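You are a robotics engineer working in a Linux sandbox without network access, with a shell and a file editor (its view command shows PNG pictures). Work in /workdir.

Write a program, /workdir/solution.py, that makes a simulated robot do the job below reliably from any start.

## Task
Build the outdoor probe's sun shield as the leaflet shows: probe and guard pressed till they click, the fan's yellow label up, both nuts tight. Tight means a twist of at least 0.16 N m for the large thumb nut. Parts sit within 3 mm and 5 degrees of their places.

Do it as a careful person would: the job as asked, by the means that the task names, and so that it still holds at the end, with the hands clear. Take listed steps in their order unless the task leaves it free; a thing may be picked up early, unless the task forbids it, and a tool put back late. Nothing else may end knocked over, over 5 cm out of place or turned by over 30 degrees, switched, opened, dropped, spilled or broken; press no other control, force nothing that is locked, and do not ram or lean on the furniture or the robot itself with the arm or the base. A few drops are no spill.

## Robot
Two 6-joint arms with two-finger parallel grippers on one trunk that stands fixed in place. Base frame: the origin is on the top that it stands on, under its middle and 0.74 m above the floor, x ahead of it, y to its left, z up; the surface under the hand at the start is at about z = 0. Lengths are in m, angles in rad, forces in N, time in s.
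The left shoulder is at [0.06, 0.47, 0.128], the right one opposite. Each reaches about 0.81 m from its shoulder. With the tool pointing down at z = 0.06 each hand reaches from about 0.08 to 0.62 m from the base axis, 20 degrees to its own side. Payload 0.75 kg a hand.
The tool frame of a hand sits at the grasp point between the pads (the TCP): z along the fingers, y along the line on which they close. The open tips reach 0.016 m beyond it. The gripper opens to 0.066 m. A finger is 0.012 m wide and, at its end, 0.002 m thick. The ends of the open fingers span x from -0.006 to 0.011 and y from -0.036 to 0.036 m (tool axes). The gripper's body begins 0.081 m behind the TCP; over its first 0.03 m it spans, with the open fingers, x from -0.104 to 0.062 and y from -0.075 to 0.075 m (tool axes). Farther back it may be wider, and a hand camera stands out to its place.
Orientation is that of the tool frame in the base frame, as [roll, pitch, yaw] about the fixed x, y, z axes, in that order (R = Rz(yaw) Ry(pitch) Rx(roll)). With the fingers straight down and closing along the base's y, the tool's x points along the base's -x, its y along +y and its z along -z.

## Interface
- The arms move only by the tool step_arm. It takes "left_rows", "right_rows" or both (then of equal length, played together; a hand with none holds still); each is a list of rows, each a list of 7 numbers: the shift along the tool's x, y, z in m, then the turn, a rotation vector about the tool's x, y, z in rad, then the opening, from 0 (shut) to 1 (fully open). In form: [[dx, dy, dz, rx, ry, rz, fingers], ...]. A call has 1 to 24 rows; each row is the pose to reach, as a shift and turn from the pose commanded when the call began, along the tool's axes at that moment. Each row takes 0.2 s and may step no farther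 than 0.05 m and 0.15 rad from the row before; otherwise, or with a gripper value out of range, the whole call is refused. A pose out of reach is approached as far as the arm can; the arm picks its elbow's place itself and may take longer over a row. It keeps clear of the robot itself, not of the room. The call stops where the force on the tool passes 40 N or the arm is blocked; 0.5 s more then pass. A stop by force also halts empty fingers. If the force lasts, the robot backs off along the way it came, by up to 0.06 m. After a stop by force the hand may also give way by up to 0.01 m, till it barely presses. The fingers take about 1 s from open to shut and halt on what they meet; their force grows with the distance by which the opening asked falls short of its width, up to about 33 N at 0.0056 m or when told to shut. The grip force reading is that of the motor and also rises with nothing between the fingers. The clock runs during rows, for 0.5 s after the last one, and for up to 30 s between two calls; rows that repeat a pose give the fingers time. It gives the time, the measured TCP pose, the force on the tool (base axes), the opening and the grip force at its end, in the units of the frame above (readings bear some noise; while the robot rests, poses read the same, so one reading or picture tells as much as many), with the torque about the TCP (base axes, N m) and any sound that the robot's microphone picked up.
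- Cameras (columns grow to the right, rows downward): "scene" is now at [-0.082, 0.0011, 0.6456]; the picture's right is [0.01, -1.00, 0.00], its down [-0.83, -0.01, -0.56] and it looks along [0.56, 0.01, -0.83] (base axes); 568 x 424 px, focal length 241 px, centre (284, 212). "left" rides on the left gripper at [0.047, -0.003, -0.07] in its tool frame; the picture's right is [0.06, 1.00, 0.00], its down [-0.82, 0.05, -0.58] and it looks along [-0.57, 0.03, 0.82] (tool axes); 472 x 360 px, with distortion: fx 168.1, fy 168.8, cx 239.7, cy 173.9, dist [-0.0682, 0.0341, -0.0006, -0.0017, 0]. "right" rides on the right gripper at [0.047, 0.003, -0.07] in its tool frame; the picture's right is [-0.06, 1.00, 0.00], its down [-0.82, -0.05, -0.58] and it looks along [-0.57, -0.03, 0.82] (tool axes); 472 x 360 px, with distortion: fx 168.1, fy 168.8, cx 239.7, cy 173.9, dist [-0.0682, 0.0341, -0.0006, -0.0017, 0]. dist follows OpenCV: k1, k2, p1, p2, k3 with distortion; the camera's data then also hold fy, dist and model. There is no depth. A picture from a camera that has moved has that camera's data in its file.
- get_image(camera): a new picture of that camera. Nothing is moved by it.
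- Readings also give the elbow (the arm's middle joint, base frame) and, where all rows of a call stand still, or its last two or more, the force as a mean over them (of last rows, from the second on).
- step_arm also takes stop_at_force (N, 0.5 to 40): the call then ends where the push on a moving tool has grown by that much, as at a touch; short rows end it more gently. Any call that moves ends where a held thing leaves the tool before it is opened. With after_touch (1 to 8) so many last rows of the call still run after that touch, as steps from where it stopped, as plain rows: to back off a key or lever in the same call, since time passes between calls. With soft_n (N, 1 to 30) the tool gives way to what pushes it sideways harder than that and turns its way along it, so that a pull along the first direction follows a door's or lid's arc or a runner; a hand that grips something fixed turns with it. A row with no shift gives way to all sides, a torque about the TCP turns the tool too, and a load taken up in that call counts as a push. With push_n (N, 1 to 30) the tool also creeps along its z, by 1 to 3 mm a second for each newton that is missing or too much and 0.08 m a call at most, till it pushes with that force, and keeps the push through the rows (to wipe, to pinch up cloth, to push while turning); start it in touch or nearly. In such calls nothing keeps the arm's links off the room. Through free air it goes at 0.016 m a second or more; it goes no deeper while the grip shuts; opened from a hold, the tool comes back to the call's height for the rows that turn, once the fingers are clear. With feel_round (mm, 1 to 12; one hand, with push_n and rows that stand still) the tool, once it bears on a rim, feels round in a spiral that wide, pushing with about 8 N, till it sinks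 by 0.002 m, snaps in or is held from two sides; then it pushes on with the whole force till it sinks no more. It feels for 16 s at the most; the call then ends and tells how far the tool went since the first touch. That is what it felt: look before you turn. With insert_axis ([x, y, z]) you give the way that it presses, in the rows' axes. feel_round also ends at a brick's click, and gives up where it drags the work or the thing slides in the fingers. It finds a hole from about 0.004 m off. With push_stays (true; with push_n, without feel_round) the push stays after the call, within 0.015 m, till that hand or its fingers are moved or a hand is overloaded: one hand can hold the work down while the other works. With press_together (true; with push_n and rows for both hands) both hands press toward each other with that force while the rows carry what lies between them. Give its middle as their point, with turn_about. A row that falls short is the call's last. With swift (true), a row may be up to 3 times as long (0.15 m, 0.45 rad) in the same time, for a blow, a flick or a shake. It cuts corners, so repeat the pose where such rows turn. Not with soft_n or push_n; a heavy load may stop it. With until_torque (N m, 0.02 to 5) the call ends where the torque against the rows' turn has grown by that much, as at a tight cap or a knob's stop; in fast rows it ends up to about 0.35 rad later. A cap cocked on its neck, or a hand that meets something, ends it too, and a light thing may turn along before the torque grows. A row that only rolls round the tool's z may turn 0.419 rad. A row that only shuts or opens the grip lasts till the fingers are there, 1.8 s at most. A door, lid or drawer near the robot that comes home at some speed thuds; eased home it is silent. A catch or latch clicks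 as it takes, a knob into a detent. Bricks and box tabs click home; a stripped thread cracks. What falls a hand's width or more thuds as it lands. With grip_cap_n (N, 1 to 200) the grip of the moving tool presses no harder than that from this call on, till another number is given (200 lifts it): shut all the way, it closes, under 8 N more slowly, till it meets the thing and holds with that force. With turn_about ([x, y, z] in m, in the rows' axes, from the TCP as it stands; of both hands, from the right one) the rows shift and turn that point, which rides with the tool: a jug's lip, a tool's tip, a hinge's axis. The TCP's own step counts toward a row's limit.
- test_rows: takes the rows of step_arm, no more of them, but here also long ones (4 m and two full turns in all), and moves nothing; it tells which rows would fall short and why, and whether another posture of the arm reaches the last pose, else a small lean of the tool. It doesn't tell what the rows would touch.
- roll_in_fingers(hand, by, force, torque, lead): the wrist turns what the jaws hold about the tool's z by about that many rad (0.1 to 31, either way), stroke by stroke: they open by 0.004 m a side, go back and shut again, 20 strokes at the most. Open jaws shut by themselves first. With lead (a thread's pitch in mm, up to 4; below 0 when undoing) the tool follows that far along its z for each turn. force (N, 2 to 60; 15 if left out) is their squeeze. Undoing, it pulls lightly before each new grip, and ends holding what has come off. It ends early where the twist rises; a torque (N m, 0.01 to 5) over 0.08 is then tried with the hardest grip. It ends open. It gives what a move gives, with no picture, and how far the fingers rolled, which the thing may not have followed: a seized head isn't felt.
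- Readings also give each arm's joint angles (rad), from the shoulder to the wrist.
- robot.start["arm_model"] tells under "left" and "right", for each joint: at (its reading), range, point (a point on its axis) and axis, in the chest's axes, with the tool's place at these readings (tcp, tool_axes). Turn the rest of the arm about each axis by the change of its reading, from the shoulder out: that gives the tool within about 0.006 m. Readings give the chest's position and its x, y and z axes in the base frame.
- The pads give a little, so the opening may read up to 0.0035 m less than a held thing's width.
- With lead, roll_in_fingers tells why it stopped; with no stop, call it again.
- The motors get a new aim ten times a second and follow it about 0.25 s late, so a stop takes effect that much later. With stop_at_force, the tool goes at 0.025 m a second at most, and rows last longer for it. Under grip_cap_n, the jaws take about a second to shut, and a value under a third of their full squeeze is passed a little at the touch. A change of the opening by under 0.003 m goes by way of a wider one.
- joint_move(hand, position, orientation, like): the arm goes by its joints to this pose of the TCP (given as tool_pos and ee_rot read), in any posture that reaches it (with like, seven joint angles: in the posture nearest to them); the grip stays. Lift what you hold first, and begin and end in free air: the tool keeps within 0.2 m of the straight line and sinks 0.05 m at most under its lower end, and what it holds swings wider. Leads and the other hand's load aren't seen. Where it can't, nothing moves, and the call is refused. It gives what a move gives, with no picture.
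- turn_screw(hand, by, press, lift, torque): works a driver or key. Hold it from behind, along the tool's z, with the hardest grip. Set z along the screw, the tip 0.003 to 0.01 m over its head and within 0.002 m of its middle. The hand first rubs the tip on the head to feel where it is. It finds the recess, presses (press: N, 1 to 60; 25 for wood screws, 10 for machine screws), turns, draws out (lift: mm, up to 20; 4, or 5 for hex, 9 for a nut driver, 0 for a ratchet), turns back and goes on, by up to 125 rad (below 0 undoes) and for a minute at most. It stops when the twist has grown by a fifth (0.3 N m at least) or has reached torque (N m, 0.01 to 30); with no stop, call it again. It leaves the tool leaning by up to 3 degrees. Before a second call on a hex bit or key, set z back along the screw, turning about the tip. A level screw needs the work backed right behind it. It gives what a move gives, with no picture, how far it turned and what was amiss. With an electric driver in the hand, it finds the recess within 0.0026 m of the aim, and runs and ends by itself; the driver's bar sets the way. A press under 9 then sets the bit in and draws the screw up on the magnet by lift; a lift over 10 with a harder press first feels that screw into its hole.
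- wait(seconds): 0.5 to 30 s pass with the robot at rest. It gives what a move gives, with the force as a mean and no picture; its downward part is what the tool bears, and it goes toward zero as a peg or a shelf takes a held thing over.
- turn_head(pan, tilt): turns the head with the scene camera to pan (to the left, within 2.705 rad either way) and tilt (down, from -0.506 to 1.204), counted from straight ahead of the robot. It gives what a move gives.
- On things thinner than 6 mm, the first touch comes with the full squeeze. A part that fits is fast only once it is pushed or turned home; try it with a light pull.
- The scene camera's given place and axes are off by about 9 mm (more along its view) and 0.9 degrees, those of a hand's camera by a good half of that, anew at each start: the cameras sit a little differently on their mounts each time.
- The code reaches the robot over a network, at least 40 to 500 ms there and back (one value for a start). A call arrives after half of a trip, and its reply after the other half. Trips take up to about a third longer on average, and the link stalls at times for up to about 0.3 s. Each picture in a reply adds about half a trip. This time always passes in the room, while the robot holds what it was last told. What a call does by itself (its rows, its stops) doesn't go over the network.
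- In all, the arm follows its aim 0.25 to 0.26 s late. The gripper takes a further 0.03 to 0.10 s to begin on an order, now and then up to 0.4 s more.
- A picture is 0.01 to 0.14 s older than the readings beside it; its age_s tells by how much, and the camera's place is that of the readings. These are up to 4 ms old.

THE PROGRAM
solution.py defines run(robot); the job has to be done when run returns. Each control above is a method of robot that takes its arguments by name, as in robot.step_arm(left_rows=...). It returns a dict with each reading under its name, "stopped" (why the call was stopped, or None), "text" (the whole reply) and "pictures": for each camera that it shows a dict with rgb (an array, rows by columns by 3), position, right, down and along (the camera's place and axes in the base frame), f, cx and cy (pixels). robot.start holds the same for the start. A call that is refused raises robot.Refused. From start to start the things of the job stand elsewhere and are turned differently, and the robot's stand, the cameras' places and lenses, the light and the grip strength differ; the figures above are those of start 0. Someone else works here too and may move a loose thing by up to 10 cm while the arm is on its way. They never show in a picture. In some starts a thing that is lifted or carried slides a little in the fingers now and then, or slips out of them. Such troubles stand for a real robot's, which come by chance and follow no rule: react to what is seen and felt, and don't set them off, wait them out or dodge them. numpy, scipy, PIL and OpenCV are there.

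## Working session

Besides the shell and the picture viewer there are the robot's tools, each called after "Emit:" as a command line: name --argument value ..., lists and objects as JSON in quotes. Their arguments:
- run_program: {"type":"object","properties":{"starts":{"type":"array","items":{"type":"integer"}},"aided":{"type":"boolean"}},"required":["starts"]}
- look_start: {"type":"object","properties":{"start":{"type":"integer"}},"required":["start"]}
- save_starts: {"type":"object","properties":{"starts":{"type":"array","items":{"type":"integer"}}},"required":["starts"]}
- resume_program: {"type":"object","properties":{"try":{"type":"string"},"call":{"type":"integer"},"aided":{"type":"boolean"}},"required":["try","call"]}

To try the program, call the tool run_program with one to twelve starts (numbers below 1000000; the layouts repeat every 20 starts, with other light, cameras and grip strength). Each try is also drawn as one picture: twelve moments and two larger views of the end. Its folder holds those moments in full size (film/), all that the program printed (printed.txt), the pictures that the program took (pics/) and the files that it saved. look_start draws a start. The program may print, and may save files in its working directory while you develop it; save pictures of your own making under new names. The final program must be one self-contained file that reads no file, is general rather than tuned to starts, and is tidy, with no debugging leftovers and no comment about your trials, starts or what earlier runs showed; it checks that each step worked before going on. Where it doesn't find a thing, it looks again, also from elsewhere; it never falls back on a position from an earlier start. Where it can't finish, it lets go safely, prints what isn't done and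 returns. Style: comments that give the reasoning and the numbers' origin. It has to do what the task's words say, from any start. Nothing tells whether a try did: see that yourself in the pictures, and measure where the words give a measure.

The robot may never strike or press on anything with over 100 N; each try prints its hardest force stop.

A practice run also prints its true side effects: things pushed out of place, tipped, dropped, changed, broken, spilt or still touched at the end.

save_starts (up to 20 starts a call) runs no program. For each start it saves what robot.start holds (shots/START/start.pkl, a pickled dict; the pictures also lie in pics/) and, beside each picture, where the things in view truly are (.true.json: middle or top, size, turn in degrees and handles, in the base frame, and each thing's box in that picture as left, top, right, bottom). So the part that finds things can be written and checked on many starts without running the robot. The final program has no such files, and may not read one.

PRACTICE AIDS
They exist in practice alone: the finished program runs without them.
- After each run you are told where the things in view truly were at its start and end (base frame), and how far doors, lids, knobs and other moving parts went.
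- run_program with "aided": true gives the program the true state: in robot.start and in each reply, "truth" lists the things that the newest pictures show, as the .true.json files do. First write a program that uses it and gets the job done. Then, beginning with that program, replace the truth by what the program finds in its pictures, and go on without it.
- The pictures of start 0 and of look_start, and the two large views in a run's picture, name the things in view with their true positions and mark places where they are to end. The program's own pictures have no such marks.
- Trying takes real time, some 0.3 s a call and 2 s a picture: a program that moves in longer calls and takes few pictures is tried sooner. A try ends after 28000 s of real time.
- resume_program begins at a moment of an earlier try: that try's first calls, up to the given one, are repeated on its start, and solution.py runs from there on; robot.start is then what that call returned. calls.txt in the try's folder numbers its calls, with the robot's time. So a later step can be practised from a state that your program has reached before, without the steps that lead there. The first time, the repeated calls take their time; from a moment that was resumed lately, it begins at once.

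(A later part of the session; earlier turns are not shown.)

Emit:
run_program --starts '[208,209,210,211,212,213,214,215,216,218]' --aided false

```text
start 208: the program ran to its end; ended at 2108 s after 821 calls; force stops 0; side effects: none; picture: runs/037_start208/film.png
truly, at the start (base frame, m): shield foot middle [0.386, 0.132, 0.073], turned 86.0 degrees; louvre ring middle [0.294, 0.44, 0.012], turned -90.0 degrees; short spacer middle [0.431, -0.033, 0.013], turned -154.0 degrees; short spacer middle [0.099, -0.252, 0.008], turned -8.0 degrees; louvre ring middle [0.294, 0.3, 0.012], turned -90.0 degrees; short spacer middle [0.375, -0.207, 0.013], turned 117.0 degrees; short spacer middle [0.43, 0.004, 0.008], turned -9.0 degrees; louvre ring middle [0.434, 0.439, 0.012], turned -90.0 degrees; short spacer middle [0.633, -0.192, 0.008], turned -60.0 degrees; short spacer middle [0.129, 0.004, 0.008], turned -27.0 degrees; fan deck middle [0.434, 0.299, 0.017], turned -90.0 degrees; small fan middle [0.446, -0.121, 0.015], turned -167.0 degrees; shield roof middle [0.164, 0.094, 0.014], turned -96.0 degrees; long spacer middle [0.081, -0.099, 0.019], turned -65.0 degrees; long spacer middle [0.312, -0.252, 0.024], turned -83.0 degrees; long probe middle [0.203, -0.174, 0.022], turned -52.0 degrees
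truly, at the end (base frame, m): shield foot middle [0.386, 0.132, 0.073], turned 86.0 degrees; louvre ring middle [0.294, 0.44, 0.012], turned -90.0 degrees; short spacer middle [0.431, -0.033, 0.013], turned -154.0 degrees; short spacer middle [0.099, -0.252, 0.008], turned -8.0 degrees; louvre ring middle [0.294, 0.3, 0.012], turned -90.0 degrees; short spacer middle [0.375, -0.207, 0.013], turned 117.0 degrees; short spacer middle [0.43, 0.004, 0.008], turned -9.0 degrees; louvre ring middle [0.434, 0.439, 0.012], turned -90.0 degrees; short spacer middle [0.633, -0.192, 0.008], turned -60.0 degrees; short spacer middle [0.129, 0.004, 0.008], turned -27.0 degrees; fan deck middle [0.434, 0.299, 0.017], turned -90.0 degrees; small fan middle [0.446, -0.121, 0.015], turned -167.0 degrees; shield roof middle [0.164, 0.094, 0.014], turned -96.0 degrees; long spacer middle [0.081, -0.099, 0.019], turned -65.0 degrees; long spacer middle [0.312, -0.252, 0.024], turned -83.0 degrees; long probe middle [0.385, 0.132, 0.041], turned 19.0 degrees
Setback: the probe guard is not as it was
Setback: the probe guard is not as it was
Setback: the probe guard is not as it was
Setback: no hand can take the probe guard
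Setback: the probe guard is not as it was
Setback: the probe guard is not as it was
Setback: no probe guard is found
Setback: no probe guard is found
Setback: no probe guard is found
Setback: no hand can take the probe guard
Setback: no probe guard is found
Setback: the probe guard is not as it was
Setback: the probe guard is not as it was
Setback: the probe guard is not as it was
Not done: the probe guard is not on, the louvre ring is not on, the short spacer is not on, the short spacer is not on, the louvre ring is not on, the short spacer is not on, the short spacer is not on, the louvre ring is not on, the short spacer is not on, the short spacer is not on, the fan deck is not on, the fan is not on, the long spacer is not on, the long spacer is not on, the roof is not on, the thumb nut is not on, the thumb nut is not on, the nuts are not both tight

start 209: the program ran to its end; ended at 1620 s after 812 calls; force stops 0; side effects: none; picture: runs/037_start209/film.png
truly, at the start (base frame, m): shield foot middle [0.373, 0.114, 0.073], turned -88.0 degrees; louvre ring middle [0.27, 0.438, 0.012], turned -91.0 degrees; short spacer middle [0.133, -0.102, 0.008], turned -87.0 degrees; short spacer middle [0.409, -0.266, 0.013], turned 126.0 degrees; louvre ring middle [0.268, 0.298, 0.012], turned -91.0 degrees; short spacer middle [0.41, -0.307, 0.008], turned -165.0 degrees; short spacer middle [0.164, 0.002, 0.008], turned 171.0 degrees; louvre ring middle [0.41, 0.436, 0.012], turned -91.0 degrees; short spacer middle [0.162, -0.248, 0.008], turned 2.0 degrees; short spacer middle [0.601, -0.158, 0.008], turned 164.0 degrees; fan deck middle [0.408, 0.296, 0.017], turned -91.0 degrees; small fan middle [0.581, -0.22, 0.01], turned 89.0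 degrees; shield roof middle [0.432, -0.083, 0.019], turned -90.0 degrees; long spacer middle [0.492, 0.029, 0.019], turned -102.0 degrees; long spacer middle [0.31, -0.015, 0.024], turned -98.0 degrees; long probe middle [0.231, -0.213, 0.027], turned 9.0 degrees
truly, at the end (base frame, m): shield foot middle [0.367, 0.111, 0.073], turned -96.0 degrees; louvre ring middle [0.367, 0.111, 0.032], turned -96.0 degrees; louvre ring middle [0.366, 0.11, 0.05], turned -96.0 degrees; louvre ring middle [0.367, 0.11, 0.069], turned -96.0 degrees; fan deck middle [0.367, 0.111, 0.092], turned -96.0 degrees; shield roof middle [0.367, 0.111, 0.135], turned -96.0 degrees; large thumb nut middle [0.371, 0.149, 0.141], turned 143.0 degrees; large thumb nut middle [0.363, 0.073, 0.141], turned -64.0 degrees; green t-shirt middle [0.307, -0.488, 0.039], its own corners (two of the hem, then the upper outer ends) [[0.388, -0.493, 0.006], [0.312, -0.511, 0.005], [0.291, -0.39, 0.005], [0.368, -0.561, 0.007]], the middle of its top edge [0.215, -0.435, 0.006], 17% lying open; washing basket middle [0.422, -0.478, 0.043], turned -90.0 degrees; green parts board middle [0.339, 0.367, 0.005], turned -91.0 degrees; orange t-shirt middle [0.514, -0.459, 0.039], its own corners (two of the hem, then the upper outer ends) [[0.49, -0.399, 0.005], [0.537, -0.45, 0.005], [0.504, -0.567, 0.005], [0.475, -0.484, 0.005]], the middle of its top edge [0.493, -0.475, 0.081], 17% lying open; blue plug middle [0.319, 0.69, 0.006], turned 90.0 degrees; red plug middle [0.277, 0.702, 0.006], turned 90.0 degrees; green plug middle [0.193, 0.695, 0.006], turned 90.0 degrees; green parts board middle [0.367, -0.147, 0.008], turned -90.0 degrees
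Setback: the short spacer is not as it was
The sun shield is built.

start 210: the program ran to its end; ended at 1629 s after 824 calls; force stops 0; side effects: none; picture: runs/037_start210/film.png
truly, at the start (base frame, m): shield foot middle [0.404, 0.121, 0.073], turned -88.0 degrees; louvre ring middle [0.293, 0.444, 0.012], turned -88.0 degrees; short spacer middle [0.254, -0.045, 0.013], turned 30.0 degrees; short spacer middle [0.318, -0.307, 0.008], turned 59.0 degrees; louvre ring middle [0.297, 0.304, 0.012], turned -88.0 degrees; short spacer middle [0.392, -0.282, 0.013], turned -150.0 degrees; short spacer middle [0.555, -0.24, 0.008], turned -67.0 degrees; louvre ring middle [0.433, 0.448, 0.012], turned -88.0 degrees; short spacer middle [0.167, -0.121, 0.008], turned 124.0 degrees; short spacer middle [0.106, -0.223, 0.008], turned 174.0 degrees; fan deck middle [0.436, 0.308, 0.017], turned -88.0 degrees; small fan middle [0.362, -0.213, 0.015], turned 118.0 degrees; shield roof middle [0.432, -0.083, 0.019], turned -90.0 degrees; long spacer middle [0.511, 0.004, 0.019], turned -19.0 degrees; long spacer middle [0.454, -0.206, 0.024], turned 61.0 degrees; long probe middle [0.27, 0.198, 0.022], turned -156.0 degrees
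truly, at the end (base frame, m): shield foot middle [0.403, 0.128, 0.073], turned -88.0 degrees; louvre ring middle [0.402, 0.127, 0.032], turned -88.0 degrees; louvre ring middle [0.403, 0.127, 0.05], turned -88.0 degrees; louvre ring middle [0.403, 0.127, 0.069], turned -89.0 degrees; fan deck middle [0.403, 0.128, 0.092], turned -89.0 degrees; shield roof middle [0.404, 0.127, 0.135], turned -89.0 degrees; large thumb nut middle [0.402, 0.166, 0.141], turned -112.0 degrees; large thumb nut middle [0.404, 0.09, 0.141], turned -113.0 degrees; green t-shirt middle [0.307, -0.488, 0.039], its own corners (two of the hem, then the upper outer ends) [[0.388, -0.492, 0.006], [0.312, -0.511, 0.005], [0.291, -0.39, 0.005], [0.368, -0.561, 0.007]], the middle of its top edge [0.215, -0.435, 0.006], 17% lying open; washing basket middle [0.422, -0.478, 0.043], turned -90.0 degrees; green parts board middle [0.365, 0.376, 0.005], turned -88.0 degrees; orange t-shirt middle [0.514, -0.459, 0.039], its own corners (two of the hem, then the upper outer ends) [[0.49, -0.399, 0.005], [0.537, -0.45, 0.005], [0.504, -0.566, 0.005], [0.476, -0.483, 0.005]], the middle of its top edge [0.493, -0.475, 0.081], 17% lying open; blue plug middle [0.319, 0.69, 0.006], turned 90.0 degrees; red plug middle [0.277, 0.702, 0.006], turned 90.0 degrees; green plug middle [0.193, 0.695, 0.006], turned 90.0 degrees; green parts board middle [0.367, -0.148, 0.008], turned -90.0 degrees
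The sun shield is built.

start 211: the program ran to its end; ended at 1984 s after 920 calls; force stops 0; side effects: none; picture: runs/037_start211/film.png
truly, at the start (base frame, m): shield foot middle [0.312, 0.114, 0.073], turned -145.0 degrees; louvre ring middle [0.291, 0.448, 0.012], turned -89.0 degrees; louvre ring middle [0.294, 0.308, 0.012], turned -89.0 degrees; short spacer middle [0.265, -0.131, 0.013], turned -53.0 degrees; louvre ring middle [0.431, 0.451, 0.012], turned -89.0 degrees; short spacer middle [0.199, 0.118, 0.008], turned 101.0 degrees; fan deck middle [0.434, 0.311, 0.017], turned -89.0 degrees; small fan middle [0.139, -0.023, 0.01], turned 16.0 degrees; shield roof middle [0.432, -0.083, 0.019], turned -90.0 degrees; long spacer middle [0.507, 0.156, 0.019], turned 73.0 degrees; long spacer middle [0.336, -0.209, 0.024], turned -71.0 degrees; long probe middle [0.497, 0.023, 0.022], turned 125.0 degrees; large thumb nut middle [0.179, 0.275, 0.007], turned -167.0 degrees; large thumb nut middle [0.336, -0.123, 0.012], turned -136.0 degrees; green parts board middle [0.367, -0.148, 0.008], turned -90.0 degrees; green parts board middle [0.363, 0.38, 0.005], turned -89.0 degrees
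truly, at the end (base frame, m): shield foot middle [0.311, 0.118, 0.073], turned -142.0 degrees; louvre ring middle [0.31, 0.118, 0.032], turned 38.0 degrees; louvre ring middle [0.31, 0.118, 0.05], turned 37.0 degrees; louvre ring middle [0.311, 0.119, 0.069], turned 38.0 degrees; fan deck middle [0.31, 0.118, 0.092], turned 37.0 degrees; shield roof middle [0.31, 0.119, 0.135], turned -142.0 degrees; large thumb nut middle [0.341, 0.142, 0.141], turned 169.0 degrees; large thumb nut middle [0.281, 0.095, 0.141], turned -148.0 degrees; green t-shirt middle [0.307, -0.488, 0.039], its own corners (two of the hem, then the upper outer ends) [[0.388, -0.493, 0.006], [0.312, -0.511, 0.005], [0.291, -0.39, 0.005], [0.368, -0.561, 0.007]], the middle of its top edge [0.215, -0.435, 0.006], 17% lying open; washing basket middle [0.422, -0.478, 0.043], turned -90.0 degrees; green parts board middle [0.363, 0.38, 0.005], turned -89.0 degrees; orange t-shirt middle [0.514, -0.459, 0.039], its own corners (two of the hem, then the upper outer ends) [[0.49, -0.399, 0.005], [0.537, -0.45, 0.005], [0.504, -0.567, 0.005], [0.475, -0.484, 0.005]], the middle of its top edge [0.493, -0.475, 0.081], 17% lying open; blue plug middle [0.319, 0.69, 0.006], turned 90.0 degrees; red plug middle [0.277, 0.702, 0.006], turned 90.0 degrees; green plug middle [0.193, 0.695, 0.006], turned 90.0 degrees; orange plug middle [0.235, 0.73, 0.006], turned 90.0 degrees
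Setback: the fan deck has slipped out of the fingers
Setback: the fan deck is turned otherwise than it seemed
Setback: the fan deck is not as it was
Setback: no hand can take the fan deck
Setback: the fan deck is turned otherwise than it seemed
Setback: the fan deck is not as it was
Setback: the fingers do not get hold of the thumb nut
Setback: the fingers do not get hold of the thumb nut
The sun shield is built.

start 212: the program ran to its end; ended at 1871 s after 858 calls; force stops 0; side effects: none; picture: runs/037_start212/film.png
truly, at the start (base frame, m): shield foot middle [0.381, 0.134, 0.073], turned -91.0 degrees; louvre ring middle [0.274, 0.455, 0.012], turned -93.0 degrees; short spacer middle [0.363, -0.202, 0.013], turned 33.0 degrees; short spacer middle [0.279, 0.065, 0.008], turned 121.0 degrees; louvre ring middle [0.267, 0.315, 0.012], turned -93.0 degrees; short spacer middle [0.622, -0.154, 0.008], turned 87.0 degrees; short spacer middle [0.14, -0.289, 0.008], turned 52.0 degrees; louvre ring middle [0.414, 0.448, 0.012], turned -93.0 degrees; short spacer middle [0.215, -0.002, 0.008], turned -119.0 degrees; fan deck middle [0.407, 0.308, 0.017], turned -93.0 degrees; small fan middle [0.407, -0.248, 0.015], turned -43.0 degrees; shield roof middle [0.444, -0.098, 0.019], turned -102.0 degrees; long spacer middle [0.435, 0.006, 0.019], turned -79.0 degrees; long spacer middle [0.537, -0.142, 0.019], turned 114.0 degrees; long probe middle [0.478, 0.081, 0.022], turned 59.0 degrees; sintered probe guard middle [0.285, -0.03, 0.018], turned -16.0 degrees
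truly, at the end (base frame, m): shield foot middle [0.376, 0.133, 0.073], turned -94.0 degrees; louvre ring middle [0.377, 0.133, 0.032], turned 86.0 degrees; louvre ring middle [0.377, 0.134, 0.05], turned -94.0 degrees; louvre ring middle [0.376, 0.133, 0.069], turned 86.0 degrees; fan deck middle [0.376, 0.134, 0.092], turned -94.0 degrees; shield roof middle [0.377, 0.133, 0.135], turned -94.0 degrees; large thumb nut middle [0.379, 0.171, 0.141], turned 103.0 degrees; large thumb nut middle [0.374, 0.096, 0.141], turned 57.0 degrees; green t-shirt middle [0.307, -0.488, 0.039], its own corners (two of the hem, then the upper outer ends) [[0.388, -0.492, 0.006], [0.312, -0.511, 0.005], [0.291, -0.39, 0.005], [0.368, -0.561, 0.007]], the middle of its top edge [0.215, -0.435, 0.006], 17% lying open; washing basket middle [0.422, -0.478, 0.043], turned -90.0 degrees; green parts board middle [0.341, 0.381, 0.005], turned -93.0 degrees; orange t-shirt middle [0.514, -0.459, 0.039], its own corners (two of the hem, then the upper outer ends) [[0.49, -0.399, 0.005], [0.537, -0.45, 0.005], [0.504, -0.566, 0.005], [0.476, -0.483, 0.005]], the middle of its top edge [0.493, -0.475, 0.081], 17% lying open; blue plug middle [0.319, 0.69, 0.006], turned 90.0 degrees; red plug middle [0.277, 0.702, 0.006], turned 90.0 degrees; green plug middle [0.193, 0.695, 0.006], turned 90.0 degrees; orange plug middle [0.235, 0.73, 0.006], turned 90.0 degrees
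Setback: the roof does not go on
Setback: the thumb nut is not as it was
The sun shield is built.

start 213: the program ran to its end; ended at 1963 s after 849 calls; force stops 0; side effects: none; picture: runs/037_start213/film.png
truly, at the start (base frame, m): shield foot middle [0.357, 0.062, 0.073], turned 158.0 degrees; louvre ring middle [0.304, 0.39, 0.012], turned -92.0 degrees; short spacer middle [0.095, -0.324, 0.008], turned 4.0 degrees; short spacer middle [0.243, -0.228, 0.013], turned 122.0 degrees; louvre ring middle [0.3, 0.25, 0.012], turned -92.0 degrees; short spacer middle [0.12, -0.063, 0.008], turned 164.0 degrees; short spacer middle [0.327, -0.351, 0.008], turned 2.0 degrees; louvre ring middle [0.444, 0.386, 0.012], turned -92.0 degrees; short spacer middle [0.197, -0.137, 0.008], turned -151.0 degrees; fan deck middle [0.44, 0.246, 0.017], turned -92.0 degrees; small fan middle [0.264, -0.281, 0.015], turned -155.0 degrees; shield roof middle [0.429, -0.148, 0.019], turned 127.0 degrees; long spacer middle [0.481, -0.013, 0.019], turned 83.0 degrees; long spacer middle [0.389, -0.352, 0.019], turned -73.0 degrees; long probe middle [0.23, 0.076, 0.022], turned 149.0 degrees; sintered probe guard middle [0.291, -0.213, 0.018], turned -59.0 degrees
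truly, at the end (base frame, m): shield foot middle [0.351, 0.062, 0.073], turned 152.0 degrees; louvre ring middle [0.352, 0.062, 0.032], turned -27.0 degrees; louvre ring middle [0.352, 0.063, 0.05], turned -27.0 degrees; louvre ring middle [0.351, 0.063, 0.069], turned 152.0 degrees; fan deck middle [0.351, 0.063, 0.092], turned -28.0 degrees; shield roof middle [0.352, 0.063, 0.135], turned 152.0 degrees; large thumb nut middle [0.385, 0.045, 0.141], turned 147.0 degrees; large thumb nut middle [0.317, 0.08, 0.141], turned 66.0 degrees; green t-shirt middle [0.307, -0.538, 0.039], its own corners (two of the hem, then the upper outer ends) [[0.388, -0.542, 0.006], [0.312, -0.561, 0.005], [0.291, -0.44, 0.005], [0.368, -0.611, 0.007]], the middle of its top edge [0.215, -0.485, 0.006], 17% lying open; washing basket middle [0.422, -0.528, 0.043], turned -90.0 degrees; orange t-shirt middle [0.515, -0.509, 0.039], its own corners (two of the hem, then the upper outer ends) [[0.49, -0.449, 0.005], [0.537, -0.5, 0.005], [0.504, -0.616, 0.005], [0.476, -0.533, 0.005]], the middle of its top edge [0.493, -0.525, 0.081], 17% lying open; green parts board middle [0.372, 0.318, 0.005], turned -92.0 degrees; blue plug middle [0.319, 0.64, 0.006], turned 90.0 degrees; red plug middle [0.277, 0.652, 0.006], turned 90.0 degrees; green plug middle [0.193, 0.645, 0.006], turned 90.0 degrees; orange plug middle [0.235, 0.68, 0.006], turned 90.0 degrees
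Setback: the short spacer is not as it was
The sun shield is built.

start 214: the program ran to its end; ended at 1399 s after 714 calls; force stops 0; side effects: none; picture: runs/037_start214/film.png
truly, at the start (base frame, m): shield foot middle [0.367, 0.107, 0.073], turned -90.0 degrees; louvre ring middle [0.289, 0.445, 0.012], turned -90.0 degrees; short spacer middle [0.234, 0.135, 0.008], turned 172.0 degrees; short spacer middle [0.341, 0.004, 0.008], turned 137.0 degrees; louvre ring middle [0.289, 0.305, 0.012], turned -90.0 degrees; short spacer middle [0.32, -0.069, 0.013], turned -141.0 degrees; short spacer middle [0.297, -0.131, 0.013], turned 24.0 degrees; louvre ring middle [0.429, 0.445, 0.012], turned -90.0 degrees; short spacer middle [0.276, -0.026, 0.013], turned -131.0 degrees; short spacer middle [0.181, -0.005, 0.008], turned -168.0 degrees; fan deck middle [0.429, 0.305, 0.017], turned -90.0 degrees; small fan middle [0.154, -0.289, 0.01], turned -62.0 degrees; shield roof middle [0.433, -0.101, 0.019], turned -143.0 degrees; long spacer middle [0.508, 0.127, 0.019], turned 116.0 degrees; long spacer middle [0.396, -0.216, 0.024], turned -24.0 degrees; long probe middle [0.264, -0.111, 0.027], turned -107.0 degrees
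truly, at the end (base frame, m): shield foot middle [0.365, 0.112, 0.073], turned -91.0 degrees; louvre ring middle [0.366, 0.111, 0.032], turned -91.0 degrees; louvre ring middle [0.365, 0.111, 0.05], turned -91.0 degrees; louvre ring middle [0.366, 0.111, 0.069], turned -91.0 degrees; fan deck middle [0.366, 0.111, 0.092], turned -91.0 degrees; shield roof middle [0.366, 0.111, 0.135], turned -92.0 degrees; large thumb nut middle [0.366, 0.15, 0.141], turned -3.0 degrees; large thumb nut middle [0.364, 0.074, 0.141], turned -109.0 degrees; green t-shirt middle [0.307, -0.488, 0.039], its own corners (two of the hem, then the upper outer ends) [[0.388, -0.493, 0.006], [0.312, -0.511, 0.005], [0.291, -0.39, 0.005], [0.368, -0.561, 0.007]], the middle of its top edge [0.215, -0.435, 0.006], 17% lying open; washing basket middle [0.422, -0.478, 0.043], turned -90.0 degrees; green parts board middle [0.359, 0.375, 0.005], turned -90.0 degrees; orange t-shirt middle [0.514, -0.459, 0.039], its own corners (two of the hem, then the upper outer ends) [[0.49, -0.399, 0.005], [0.537, -0.45, 0.005], [0.504, -0.567, 0.005], [0.475, -0.484, 0.005]], the middle of its top edge [0.493, -0.475, 0.081], 17% lying open; blue plug middle [0.319, 0.69, 0.006], turned 90.0 degrees; red plug middle [0.277, 0.702, 0.006], turned 90.0 degrees; green parts board middle [0.369, -0.152, 0.008], turned -90.0 degrees
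The sun shield is built.

start 215: the program ran to its end; ended at 1508 s after 711 calls; force stops 0; side effects: none; picture: runs/037_start215/film.png
truly, at the start (base frame, m): shield foot middle [0.44, 0.108, 0.073], turned -106.0 degrees; louvre ring middle [0.301, 0.464, 0.012], turned -95.0 degrees; short spacer middle [0.365, -0.173, 0.013], turned -157.0 degrees; short spacer middle [0.306, -0.305, 0.008], turned -36.0 degrees; louvre ring middle [0.289, 0.325, 0.012], turned -95.0 degrees; short spacer middle [0.252, 0.025, 0.008], turned -108.0 degrees; short spacer middle [0.295, -0.076, 0.013], turned 120.0 degrees; louvre ring middle [0.44, 0.452, 0.012], turned -95.0 degrees; short spacer middle [0.113, -0.245, 0.008], turned 142.0 degrees; short spacer middle [0.568, -0.205, 0.008], turned 27.0 degrees; fan deck middle [0.428, 0.313, 0.017], turned -95.0 degrees; small fan middle [0.306, -0.22, 0.015], turned -10.0 degrees; shield roof middle [0.432, -0.083, 0.019], turned -90.0 degrees; long spacer middle [0.234, -0.211, 0.024], turned 11.0 degrees; long spacer middle [0.176, -0.142, 0.019], turned -39.0 degrees; long probe middle [0.117, 0.02, 0.022], turned -177.0 degrees
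truly, at the end (base frame, m): shield foot middle [0.434, 0.11, 0.073], turned -112.0 degrees; louvre ring middle [0.434, 0.11, 0.032], turned 68.0 degrees; louvre ring middle [0.434, 0.11, 0.05], turned 68.0 degrees; louvre ring middle [0.435, 0.111, 0.069], turned -112.0 degrees; fan deck middle [0.435, 0.111, 0.092], turned -112.0 degrees; shield roof middle [0.434, 0.11, 0.135], turned -113.0 degrees; large thumb nut middle [0.42, 0.075, 0.141], turned -174.0 degrees; large thumb nut middle [0.449, 0.145, 0.141], turned -73.0 degrees; green t-shirt middle [0.307, -0.488, 0.039], its own corners (two of the hem, then the upper outer ends) [[0.388, -0.492, 0.006], [0.312, -0.511, 0.005], [0.291, -0.39, 0.005], [0.368, -0.561, 0.007]], the middle of its top edge [0.215, -0.435, 0.006], 17% lying open; washing basket middle [0.422, -0.478, 0.043], turned -90.0 degrees; green parts board middle [0.365, 0.388, 0.005], turned -95.0 degrees; orange t-shirt middle [0.514, -0.459, 0.039], its own corners (two of the hem, then the upper outer ends) [[0.49, -0.399, 0.005], [0.537, -0.45, 0.005], [0.504, -0.566, 0.005], [0.476, -0.483, 0.005]], the middle of its top edge [0.493, -0.475, 0.081], 17% lying open; blue plug middle [0.319, 0.69, 0.006], turned 90.0 degrees; green parts board middle [0.367, -0.148, 0.008], turned -90.0 degrees; sun shield leaflet middle [0.639, 0.206, 0.133], turned -91.0 degrees
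Setback: the short spacer is not as it was
Setback: the long spacer is not as it was
Setback: the long spacer is not as it was
The sun shield is built.

start 216: the program ran to its end; ended at 1519 s after 774 calls; force stops 0; side effects: none; picture: runs/037_start216/film.png
truly, at the start (base frame, m): shield foot middle [0.354, 0.101, 0.073], turned -105.0 degrees; louvre ring middle [0.292, 0.441, 0.012], turned -96.0 degrees; short spacer middle [0.239, 0.169, 0.008], turned -58.0 degrees; short spacer middle [0.282, -0.274, 0.013], turned 100.0 degrees; louvre ring middle [0.278, 0.302, 0.012], turned -96.0 degrees; short spacer middle [0.346, -0.243, 0.013], turned -13.0 degrees; louvre ring middle [0.431, 0.427, 0.012], turned -96.0 degrees; short spacer middle [0.284, -0.147, 0.013], turned 130.0 degrees; fan deck middle [0.417, 0.288, 0.017], turned -96.0 degrees; small fan middle [0.29, -0.045, 0.015], turned 0.0 degrees; shield roof middle [0.432, -0.083, 0.019], turned -90.0 degrees; long spacer middle [0.504, 0.005, 0.019], turned 144.0 degrees; long spacer middle [0.343, -0.307, 0.019], turned 33.0 degrees; sintered probe guard middle [0.47, -0.173, 0.018], turned -78.0 degrees; large thumb nut middle [0.212, -0.164, 0.009], turned 26.0 degrees; large thumb nut middle [0.586, -0.249, 0.007], turned 67.0 degrees
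truly, at the end (base frame, m): shield foot middle [0.345, 0.099, 0.073], turned -111.0 degrees; louvre ring middle [0.346, 0.099, 0.032], turned -111.0 degrees; louvre ring middle [0.345, 0.098, 0.05], turned -111.0 degrees; louvre ring middle [0.345, 0.098, 0.069], turned -110.0 degrees; fan deck middle [0.346, 0.098, 0.092], turned -111.0 degrees; shield roof middle [0.346, 0.099, 0.135], turned -111.0 degrees; large thumb nut middle [0.332, 0.063, 0.141], turned 44.0 degrees; large thumb nut middle [0.358, 0.134, 0.141], turned 162.0 degrees; green t-shirt middle [0.307, -0.488, 0.039], its own corners (two of the hem, then the upper outer ends) [[0.388, -0.493, 0.006], [0.312, -0.511, 0.005], [0.291, -0.39, 0.005], [0.368, -0.561, 0.007]], the middle of its top edge [0.215, -0.435, 0.006], 17% lying open; washing basket middle [0.422, -0.478, 0.043], turned -90.0 degrees; green parts board middle [0.355, 0.364, 0.005], turned -96.0 degrees; orange t-shirt middle [0.514, -0.459, 0.039], its own corners (two of the hem, then the upper outer ends) [[0.49, -0.399, 0.005], [0.537, -0.45, 0.005], [0.504, -0.567, 0.005], [0.475, -0.484, 0.005]], the middle of its top edge [0.493, -0.475, 0.081], 17% lying open; blue plug middle [0.319, 0.69, 0.006], turned 90.0 degrees; red plug middle [0.277, 0.702, 0.006], turned 90.0 degrees; green plug middle [0.193, 0.695, 0.006], turned 90.0 degrees; orange plug middle [0.235, 0.73, 0.006], turned 90.0 degrees
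Setback: the short spacer is not as it was
Setback: the thumb nut is not as it was
The sun shield is built.

start 218: the program ran to its end; ended at 1515 s after 766 calls; force stops 0; side effects: none; picture: runs/037_start218/film.png
truly, at the start (base frame, m): shield foot middle [0.383, 0.109, 0.073], turned 3.0 degrees; louvre ring middle [0.271, 0.449, 0.012], turned -90.0 degrees; short spacer middle [0.237, -0.192, 0.013], turned -62.0 degrees; short spacer middle [0.134, -0.236, 0.008], turned -150.0 degrees; louvre ring middle [0.272, 0.309, 0.012], turned -90.0 degrees; short spacer middle [0.189, 0.111, 0.008], turned -167.0 degrees; short spacer middle [0.315, -0.044, 0.013], turned 99.0 degrees; louvre ring middle [0.411, 0.45, 0.012], turned -90.0 degrees; short spacer middle [0.176, -0.107, 0.008], turned 16.0 degrees; short spacer middle [0.481, 0.115, 0.008], turned 119.0 degrees; fan deck middle [0.412, 0.31, 0.017], turned -90.0 degrees; small fan middle [0.424, -0.217, 0.015], turned 99.0 degrees; shield roof middle [0.432, -0.083, 0.019], turned -90.0 degrees; long spacer middle [0.579, -0.166, 0.019], turned 163.0 degrees; long spacer middle [0.648, -0.181, 0.019], turned 59.0 degrees; long probe middle [0.503, -0.21, 0.027], turned -30.0 degrees
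truly, at the end (base frame, m): shield foot middle [0.386, 0.123, 0.073], turned 17.0 degrees; louvre ring middle [0.386, 0.124, 0.032], turned 17.0 degrees; louvre ring middle [0.386, 0.123, 0.05], turned 17.0 degrees; louvre ring middle [0.385, 0.123, 0.069], turned -163.0 degrees; fan deck middle [0.385, 0.123, 0.092], turned 17.0 degrees; shield roof middle [0.385, 0.123, 0.135], turned 17.0 degrees; large thumb nut middle [0.422, 0.134, 0.141], turned 25.0 degrees; large thumb nut middle [0.349, 0.112, 0.141], turned -179.0 degrees; green t-shirt middle [0.307, -0.488, 0.039], its own corners (two of the hem, then the upper outer ends) [[0.388, -0.493, 0.006], [0.312, -0.511, 0.005], [0.291, -0.39, 0.005], [0.368, -0.561, 0.007]], the middle of its top edge [0.215, -0.435, 0.006], 17% lying open; washing basket middle [0.422, -0.478, 0.043], turned -90.0 degrees; green parts board middle [0.341, 0.38, 0.005], turned -90.0 degrees; orange t-shirt middle [0.514, -0.459, 0.039], its own corners (two of the hem, then the upper outer ends) [[0.49, -0.399, 0.005], [0.537, -0.45, 0.005], [0.504, -0.567, 0.005], [0.475, -0.484, 0.005]], the middle of its top edge [0.493, -0.475, 0.081], 17% lying open; blue plug middle [0.319, 0.69, 0.006], turned 90.0 degrees; red plug middle [0.277, 0.702, 0.006], turned 90.0 degrees; green parts board middle [0.367, -0.148, 0.008], turned -90.0 degrees
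Setback: the fingers do not get hold of the short spacer
The sun shield is built.
```

```bash
cd /workdir && cp solution.py dev/solution_037.py && sed -n 128,271p src/60_finding.py && grep -n "def guard_shape" -B1 -A6 src/30_shapes.py; grep -E "^1 " runs/035_start188/trace.txt | cut -c1-400; ls runs/037_start208/pics | wc -l
```

```text
def oddness(view, points):
    """How much the picture differs there from what surrounds it."""
    plain = cv2.medianBlur(view.rgb.astype(np.uint8), 31).astype(np.float32)
    odd = np.tanh(length(np.log((view.rgb + 10) / (plain + 10))))
    return cv2.GaussianBlur(np.sqrt(sample(odd, view.project(points))), (0, 0), 2)


def holeness(view, points):
    """How much it looks like a dark hole in a bright ring: a long spacer's sides mirror the table."""
    ring = (abs(length(grid(span(3, 1), span(3, 1))) - 4.8 * MM / CELL) < 0.5).reshape(7, 7).astype(np.uint8)
    blue = sample(view.rgb[..., 2].copy(), view.project(points))
    return np.clip((cv2.erode(blue, ring) - blue) / 60, 0, 1)


def newness(view, points):
    """How far the picture lies outside what the earlier one from there showed within a pixel."""
    pixels, then = view.project(points), view.earlier.project(points)
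    now, before = sample(np.log(view.rgb + 10), pixels), np.log(view.earlier.rgb + 10)
    both = view.shows(pixels) & view.earlier.shows(then)
    now -= np.median((now - sample(before, then))[both], 0)  # exposure differs from picture to picture
    low, high = (sample(bound(before, np.ones((3, 3))), then) for bound in (cv2.erode, cv2.dilate))
    return np.tanh(8 * length(now - np.clip(now, low - 0.03, high + 0.03))) * both


def plan_of(views, measure, heights):
    """For each cell of the table, a measure taken at its height; the nearer a view, the more it counts."""
    points, total, weights = TABLE + np.multiply.outer(heights, UP), np.zeros(TABLE.shape[:2]), 1e-9
    for view in views:
        seen = apply(inverse(view.place()), points)
        weight = view.shows(view.pixels(seen)) * (seen[..., 2] > 0.04) / (seen ** 2).sum(-1)
        total, weights = total + weight * measure(view, points), weights + weight
    return total / weights


def under(plan, part):
    """The mean of a plan over the inner part of what a part covers."""
    cells = ((part.middle + 0.65 * (part.hull() - part.middle) - TABLE[0, 0]) / CELL)[:, :2]
    return ndimage.map_coordinates(plan, cells.T, order=1).mean()


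def peaks_of(plan, allowed, least, count):
    peaks = (plan == ndimage.maximum_filter(plan, 9)) & (plan > least) & allowed
    return list(TABLE[peaks][np.argsort(-plan[peaks])[:count]])


def odd_spots(views, allowed):
    return peaks_of(plan_of(views, oddness, 12 * MM), allowed, 0.55, 45)


def long_spacer_spots(views, allowed):
    return peaks_of(plan_of(views, holeness, LONG.height + BOARD_FLOOR / 2), allowed, 0.2, 8)


def colour_share(view, place, colour):
    has_colour, patch = colour
    pixels = view.project(apply(place, patch))
    facing_away = colour is LABEL and apply(inverse(place), view.place()[:3, 3])[2] < FAN.height
    return 0.0 if facing_away else (has_colour(sample(view.rgb, pixels)) & view.shows(pixels)).mean()


def guess_at(views, kind, places, half):
    """How much what lies near one of these poses looks like a part of this kind, and its pose if so."""
    score, place = search(views, kind.shape, places, half, max(1.2 * MM, min(kind.radius / 10, half)))
    shares = [np.mean([colour_share(view, place, colour) for colour in COLOURS[kind]]) for view in views]
    return score + 0.3 * np.average(shares, weights=[apart(view.place(), place)[0] ** -2 for view in views]), place


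def label_missing(view, kind, place):
    """Whether this is the fan, meant to be upright, and yet shows no yellow on top."""
    return kind is FAN and tilt_of(place) < 30 * DEG and colour_share(view, place, LABEL) < 0.3


def best_matches(views, places, kinds):
    """Give each of these kinds to the place that looks most like it."""
    guesses = []
    for place in places:
        for kind in set(kinds):
            near = nearest_views(views, apply(place, UP * kind.height), 3)
            if near:
                turns = turned(place, kind.period, 15 * DEG)
                guesses.append((*guess_at(near, kind, turns, max(5 * MM, 0.6 * kind.radius)), kind))
    parts, missing = [], list(kinds)
    for score, place, kind in sorted(guesses, key=lambda guess: -guess[0]):
        vacant = all(part.gap_to(place[:3, 3]) > kind.radius / 2 for part in parts)
        if score > FAINTLY_LIKE and kind in missing and vacant:
            parts.append(Part(kind, place))
            missing.remove(kind)
    return parts


def find_small_parts(views, room, allowed, kinds):
    """The best matches for these kinds, and the spots where something else stands out."""
    odd = odd_spots(views, allowed)
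    parts = best_matches(views, map(room.on_ground, odd), [kind for kind in kinds if kind is not LONG])
    # The holes of these would pass for a long spacer's.
    views = [view.without(part.hull() for part in parts) for view in views]
    parts += best_matches(views, map(room.on_ground, long_spacer_spots(views, allowed)), [LONG] * kinds.count(LONG))
    return parts, [spot for spot in odd if all(part.gap_to(spot) > 0.01 for part in parts)]


def name_plates(views, places, kinds):
    """The rings show a wide bore; of the other two, the roof has the lighter middle."""
    def wide_bore(place):
        return search(nearest_views(views, place[:3, 3]), lambda eye: circle(25 * MM, 14 * MM, 30, DULLER), [place])[0]

    def lightness(place):
        return np.mean([sample(view.rgb, view.project(apply(place, hoop(8 * MM, 14 * MM))))[:, 2]
                        for view in nearest_views(views, place[:3, 3])])

    rings = kinds.count(RING)
    places = sorted(places, key=wide_bore, reverse=True)
    places[rings:] = sorted(places[rings:], key=lightness)
    return [Part(kind, search(nearest_views(views, place[:3, 3]), kind.shape, turned(place, np.pi, 3 * DEG))[1])
            for kind, place in zip(sorted(kinds, key=PLATES.index), places)]


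def ways_to_lie(kind, ground):
    """For each tilt at which such a part can have come to rest on this place, its poses."""
    step = 30 * DEG if kind in PLATES else 12 * DEG
    return [[turn @ kind.resting(tilt)
             for turn in turned(ground, 2 * np.pi if np.sin(tilt) > 0.1 else kind.period, step)]
            for tilt in kind.tilts]


def match_fallen(views, kind, choices, half, odds):
    """Scores and parts, for one that may have about any pose in these lists.

    Each of the best guesses is fitted as it lies, and also free to lean on something, which is rarer.
    """
    def rated(score, place):
        return score + odds(Part(kind, place)), Part(kind, place)

    guesses, matches = [], []
    for places in choices:
        near = nearest_views(views, Part(kind, places[0]).middle)
        if near:
            guesses.append((*rated(*guess_at(near, kind, places, half)), near))
    for _, guess, near in sorted(guesses, key=lambda guess: -guess[0])[:10]:
        for rarity, rise, tilt in ((0.0, FIXED, FIXED), (0.04, 4 * MM, 0.2)):
            place = settle(near, kind.shape, [guess.pose], [5 * MM, 5 * MM, rise, tilt, tilt, 0.15],
                           (8, 6, 4, 3, 2, 1.5) if kind in PLATES else (3, 2.5, 2, 1.5))[1]
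            score, place = guess_at(near, kind, turned(place, kind.period * (kind in PLATES), 3 * DEG), 0.0)
            matches.append(rated(score - rarity, place))
    return matches
59-
60:def guard_shape(eye):
61-    body = clear_of(drum(eye, 6.3 * MM, 0, 21 * MM, BRONZE), eye, 6 * MM, 21.5 * MM, 30 * MM)
62-    cap = circle(4.8 * MM, 24.5 * MM, 16, BRONZE)
63-    return np.vstack([body, cap[facing(cap, eye) < 0]])
64-
65-
66-def nut_shape(eye):
1 probe gua #178 [R30#178 loc42 EXAM#181 SEEK probe 0.39 NONE true(8.6 5.0 0.5)T0 ** Setback: the probe guard is not as it was **
1 probe gua #188 AGAIN#188 stk87 stk86 stk93 SEEK probe 0.39 (456 -306 13)t0 true(8.9 5.3 0.4)T0 [R40#239 loc59 BLOCK F10(-1.1 -0.2 1.4) o12.1] down hold83 BLOCK F9(1.4 0.0 2.1) @(160 -39 12) [L30#258 loc95 v o12.1] hold100 stk80 tip89 v v v <#279 heard: snap> p6 p0 |#282 stk88 ok TRUE(-2.0 -0.0 0.5)T2
748
```

```bash
cd /workdir && cat dev/sv.py | head -30; ls runs/037_start208/pics | head -8; cat runs/037_start208/pics/002_*.json | tr -d ' \n' | cut -c1-700; echo; sed -n 1,8p runs/037_start208/calls.txt | cut -c1-200; sed -n 1,60p src/60_finding.py | grep -v '^$'
```

```text
# replays the survey of a logged run offline: b,scene,views,truth = replay(run)
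exec(open('/workdir/dev/lib.py').read())
def replay(run):
    L=lg.load(run)
    class R: start=L[0][2]
    b=Builder(R); A={a.side:a for a in b.arms}; V=[]; T=[]
    for name,kw,o in L:
        for t in o.get('truth') or []:
            if t['name'] in KIND and not any(u['name']==t['name'] and length(np.subtract(u['centre'],t['centre']))<.006 for u in T): T.append(t)
        if 'left_tool_pos' in o:
            for a in b.arms: a.note(o)
        if name=='get_image':
            c=kw['camera']; p=o['pictures'][c]
            if c=='scene': sp=p
            elif A[c].opening<.03: A[c].measure_mount([V[-1],A[c].view_of(p)])
            else: V.append(A[c].view_of(p)); V[-1].arm=A[c]
            if len(V)==(20 if run>='031' else 16): break
    for v in V: v.arm.hide_fingers(v)
    b.head=Body(pose(sp['position'],rot_exp(rot_log(np.c_[sp['right'],sp['down'],sp['along']]))),[.012]*3+[.9*DEG]*3)
    return b,View(sp,lambda:b.head.pose,[b.head.change]),V,T
def true_parts(b,T):
    P=[p for p in b.room.loose if p.kind in PLATES]
    big=np.array([t['centre'][:2] for t in T if KIND[t['name']] in PLATES]); got=np.array([min(P,key=lambda p:length(p.position[:2]-x)).position[:2] for x in big])
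    zb,zg=big@(1,1j),got@(1,1j); k=((zg-zg.mean())*np.conj(zb-zb.mean())).sum(); k/=abs(k); out=[]
    for t in T: z=(np.dot(t['centre'][:2],(1,1j))-zb.mean())*k+zg.mean(); out.append(Part(KIND[t['name']],upright(z.real,z.imag,t['foot_top_z'][0],t['yaw']*DEG+np.angle(k)))); out[-1].tilt=t['tilt']
    return out
G=[]
_g=guess_at
def guess_at(v,k,p,h): r=_g(v,k,p,h); G.append((*r,k)); return r
def report(run):
000_left.json
000_left.png
000_right.json
000_right.png
000_scene.json
000_scene.png
008_scene.json
008_scene.png

1 0.9 s joint_move
2 4.9 s step_arm
3 5.8 s joint_move
4 10.6 s step_arm
5 11.9 s turn_head
6 12.2 s get_image
7 16.1 s step_arm
8 16.3 s get_image
# ----------------------------------------------------------------------------
# Finding things in pictures
# ----------------------------------------------------------------------------
FIXED = 1e-4  # the spread of what is known
ON_THE_FLAT = [0.02, 0.02, 1e-5, 1e-5, 1e-5, 0.05]  # and of a thing that can only slide and turn
def tints(rgb):
    """Green over red and green over blue, as logarithms, so whatever the brightness.
    They are about (-0.2, 0.3) on the wood, (0.3, 0.2) on the boards, (0, 0) on white and grey
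    things and (-0.3, 0.9) on brass, bronze and the fan's label.
    """
    logs = np.log(rgb + 8)
    return logs[..., 1] - logs[..., 0], logs[..., 1] - logs[..., 2]
def is_black(rgb):
    return rgb.max(-1) < 70
def is_dark(rgb):
    return rgb.max(-1) < 90  # a black part's gloss lifts it to about 80
def is_golden(rgb):
    return tints(rgb)[1] > 0.55
def is_silvery(rgb):
    return (rgb[..., 2] > 90) & (abs(rgb[..., 0] - rgb[..., 2]) < 0.25 * rgb[..., 1]) & (tints(rgb)[0] < 0.15)
# A part's telling colours, and where on the part to look for them.
LABEL = (is_golden, hoop(4 * MM, 20 * MM))
COLOURS = {SHORT: [(is_dark, hoop(4 * MM, 10 * MM))], PROBE: [(is_dark, hoop(3.5 * MM, 14 * MM))],
           GUARD: [(is_golden, hoop(3 * MM, 14 * MM))], NUT: [(is_golden, hoop(8 * MM, 12 * MM))],
           FAN: [(is_black, hoop(19 * MM, 10 * MM)), LABEL], LONG: [(is_silvery, hoop(4.8 * MM, 38 * MM))],
           **{kind: [(is_silvery, hoop(48 * MM, 13 * MM))] for kind in PLATES}}
# By outline and colour together most parts score 0.6 to 1, a far one 0.4, and other things up to 0.55.
FAINTLY_LIKE, SURELY_LIKE = 0.3, 0.6
def nearest_views(views, point, count=4):
    seeing = [view for view in views
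              if apply(inverse(view.place()), point)[2] > 0.04 and view.shows(view.project(point), 12)]
    return sorted(seeing, key=lambda view: length(view.place()[:3, 3] - point))[:count]
def search(views, shape, places, half=0.0, step=MM):
    """How well an outline shows (0 to 1) at the best pose in a square round any of these, and that pose.
    Near views count most, and the coarser the step the less exactly the edges need to lie.
    """
    shifts, cameras = grid(span(half, step), span(half, step), [0]), [inverse(view.place()) for view in views]
    scores, weights = np.zeros((len(places), len(shifts))), np.full((len(places), 1), 1e-9)
    for k, place in enumerate(places):cat: 'runs/037_start208/pics/002_*.json': No such file or directory
```

```bash
cd /workdir && sed -n 1,267p src/20_vision.py | grep -v '^$' | awk '/^class Unknown/{skip=1} /^def search/{skip=0} !skip' | head -150; grep -n "BRONZE" src/*.py | cut -c1-170
```

```text
# ----------------------------------------------------------------------------
# Pictures, and fitting outlines to their edges
# ----------------------------------------------------------------------------
src/20_vision.py:90:BRONZE = (0.3, -0.5, -0.6)
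src/30_shapes.py:61:    body = clear_of(drum(eye, 6.3 * MM, 0, 21 * MM, BRONZE), eye, 6 * MM, 21.5 * MM, 30 * MM)
src/30_shapes.py:62:    cap = circle(4.8 * MM, 24.5 * MM, 16, BRONZE)
```

```bash
cd /workdir && ls runs/037_start208/pics/*.png | xargs -n1 basename | sed 's/.png//; s/_left/L/; s/_right/R/; s/_scene/S/' | head -90 | tr '\n' ' '; echo; cat runs/037_start208/pics/010_right.json | tr -d ' \n' | cut -c1-600; echo; sed -n 60,76p src/60_finding.py; sed -n 7,95p src/20_vision.py | grep -v '^$'
```

```text
000L 000R 000S 008S 010R 013R 015R 018R 020R 023R 025R 028R 030R 033R 039L 041L 044L 046L 049L 051L 054L 056L 059L 061L 064L 066L 070L 073L 083L 098L 102R 104R 106R 109R 112S 114R 116R 119R 121R 123R 125R 128R 130R 132R 137L 139L 142L 144L 146L 148L 151L 153L 155L 157L 160L 163L 166L 168L 172R 174R 176R 178R 182S 184R 186R 188R 190R 192R 195R 197R 199R 201R 206L 208L 210L 212L 214L 216L 219L 221L 223L 225L 227L 231L 233L 235L 239R 241R 243R 245R 
{"position":[0.2882,-0.1628,0.2546],"right":[0.9781,0.2077,0.0145],"down":[0.1375,-0.6967,0.704],"along":[0.1563,-0.6866,-0.71],"f":168.1,"cx":239.7,"cy":173.9,"fy":168.8,"dist":[-0.0682,0.0341,-0.0006,-0.0017,0],"model":"radial","age_s":0.047}

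    for k, place in enumerate(places):
        for view, camera in zip(views, cameras):
            eye = inverse(camera @ place)[:3, 3]
            gap = max(1.2, 0.7 * step * view.focal[0] / length(eye))
            scores[k] += edge_score(view, camera @ place, shape(eye), shifts @ camera[:3, :3].T, gap) / length(eye) ** 2
            weights[k] += 1 / length(eye) ** 2
    which, where = np.unravel_index(np.argmax(scores / weights), scores.shape)
    return (scores / weights).max(), shifted(places[which], shifts[where])


def settle(views, shape, guesses, spread, reaches=(3, 2, 1.5, 1.5)):
    """Fit a thing from each of these poses; gives the best share of its outline and that pose."""
    bodies = [Body(guess, spread) for guess in guesses]
    shares = [fit([sight(view, shape, body) for view in views], [body.change], reaches) for body in bodies]
    return max(shares), bodies[np.argmax(shares)].pose


class Unknown:
    """A few numbers to be fitted, with what is expected of them beforehand."""
    def __init__(self, spread, mean=None):
        self.spread = np.array(spread, float)
        self.mean = np.zeros(len(self.spread)) if mean is None else np.array(mean, float)
        self.value = self.mean.copy()
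class Body:
    """A pose to be fitted: a guess, a shift along the parent's axes and a turn in place."""
    def __init__(self, guess, spread):
        self.guess, self.change = guess, Unknown(spread)
    @property
    def pose(self):
        change = self.change.value
        return pose(self.guess[:3, 3] + change[:3], rot_exp(change[3:]) @ self.guess[:3, :3])
class View:
    """One picture with its lens; `place` gives its camera's pose from the `unknowns`."""
    def __init__(self, picture, place, unknowns):
        self.rgb = np.asarray(picture["rgb"], np.float32)
        self.focal = np.array([picture["f"], picture.get("fy", picture["f"])])
        # The given centre counts from the picture's corner, indices from a pixel's middle.
        self.centre = np.array([picture["cx"], picture["cy"]]) - 0.5
        self.distortion = np.array(picture.get("dist", np.zeros(5)), float)
        self.place, self.unknowns = place, unknowns
        self.hidden = np.zeros(self.rgb.shape[:2], bool)
        self.earlier = None  # a view from about the same place, to tell what has changed
    def pixels(self, seen):
        """Pixels of points given in the camera's axes."""
        flat = seen[..., :2] / np.maximum(seen[..., 2:], 2 * MM)
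        x, y = np.clip(flat[..., 0], -4, 4), np.clip(flat[..., 1], -4, 4)
        k1, k2, p1, p2 = self.distortion[:4]
        r2 = x * x + y * y
        gain = 1 + k1 * r2 + k2 * r2 * r2
        bent = np.stack([x * gain + 2 * p1 * x * y + p2 * (r2 + 2 * x * x),
                         y * gain + p1 * (r2 + 2 * y * y) + 2 * p2 * x * y], -1)
        return bent * self.focal + self.centre
    def project(self, points):
        return self.pixels(apply(inverse(self.place()), points))
    def hide(self, seen):
        """Leave out what lies behind a convex thing with these points (camera's axes)."""
        corners = np.clip(self.pixels(seen[seen[:, 2] > 8 * MM]), -2000, 2000).round().astype(np.int32)
        if len(corners):
            covered = cv2.fillConvexPoly(np.zeros(self.hidden.shape, np.uint8), cv2.convexHull(corners), 1)
            self.hidden |= cv2.dilate(covered, np.ones((3, 3))) > 0
    def without(self, hulls):
        """A copy that leaves out these things (points in the room) and what lies behind them."""
        view = copy.copy(self)
        view.hidden = self.hidden.copy()
        for hull in hulls:
            view.hide(apply(inverse(self.place()), hull))
        return view
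    def shows(self, pixels, border=3):
        rows, columns = self.hidden.shape
        u, v = np.round(pixels[..., 0]), np.round(pixels[..., 1])
        inside = (u >= border) & (u < columns - border) & (v >= border) & (v < rows - border)
        return inside & ~self.hidden[np.clip(v, 0, rows - 1).astype(int), np.clip(u, 0, columns - 1).astype(int)]
def sample(image, pixels):
    """The image's values between its pixels."""
    flat = np.asarray(pixels, np.float32).reshape(-1, 2)
    rows = np.pad(flat, ((0, 256 - len(flat) % 256), (0, 0))).reshape(-1, 256, 2)  # remap wants a picture's shape
    values = cv2.remap(image, rows, None, cv2.INTER_LINEAR, borderMode=cv2.BORDER_REPLICATE)
    return values.reshape(-1, *image.shape[2:])[:len(flat)].reshape(np.shape(pixels)[:-1] + image.shape[2:])
# How an edge changes from outside to inside, as weights on red, green and blue. White stands
# out from both wood and green board in blue; bare metal mirrors the room, so any change counts.
LIGHTER = (0.0, 0.35, 0.65)
DARKER = (-0.45, -0.45, -0.1)
DULLER = (0.0, -0.35, -0.65)
BRONZE = (0.3, -0.5, -0.6)
YELLOW = (0.5, 0.5, -0.3)
GREENER = (-0.9, 0.9, 0.0)
ANY = (0.0, 0.0, 0.0)
```

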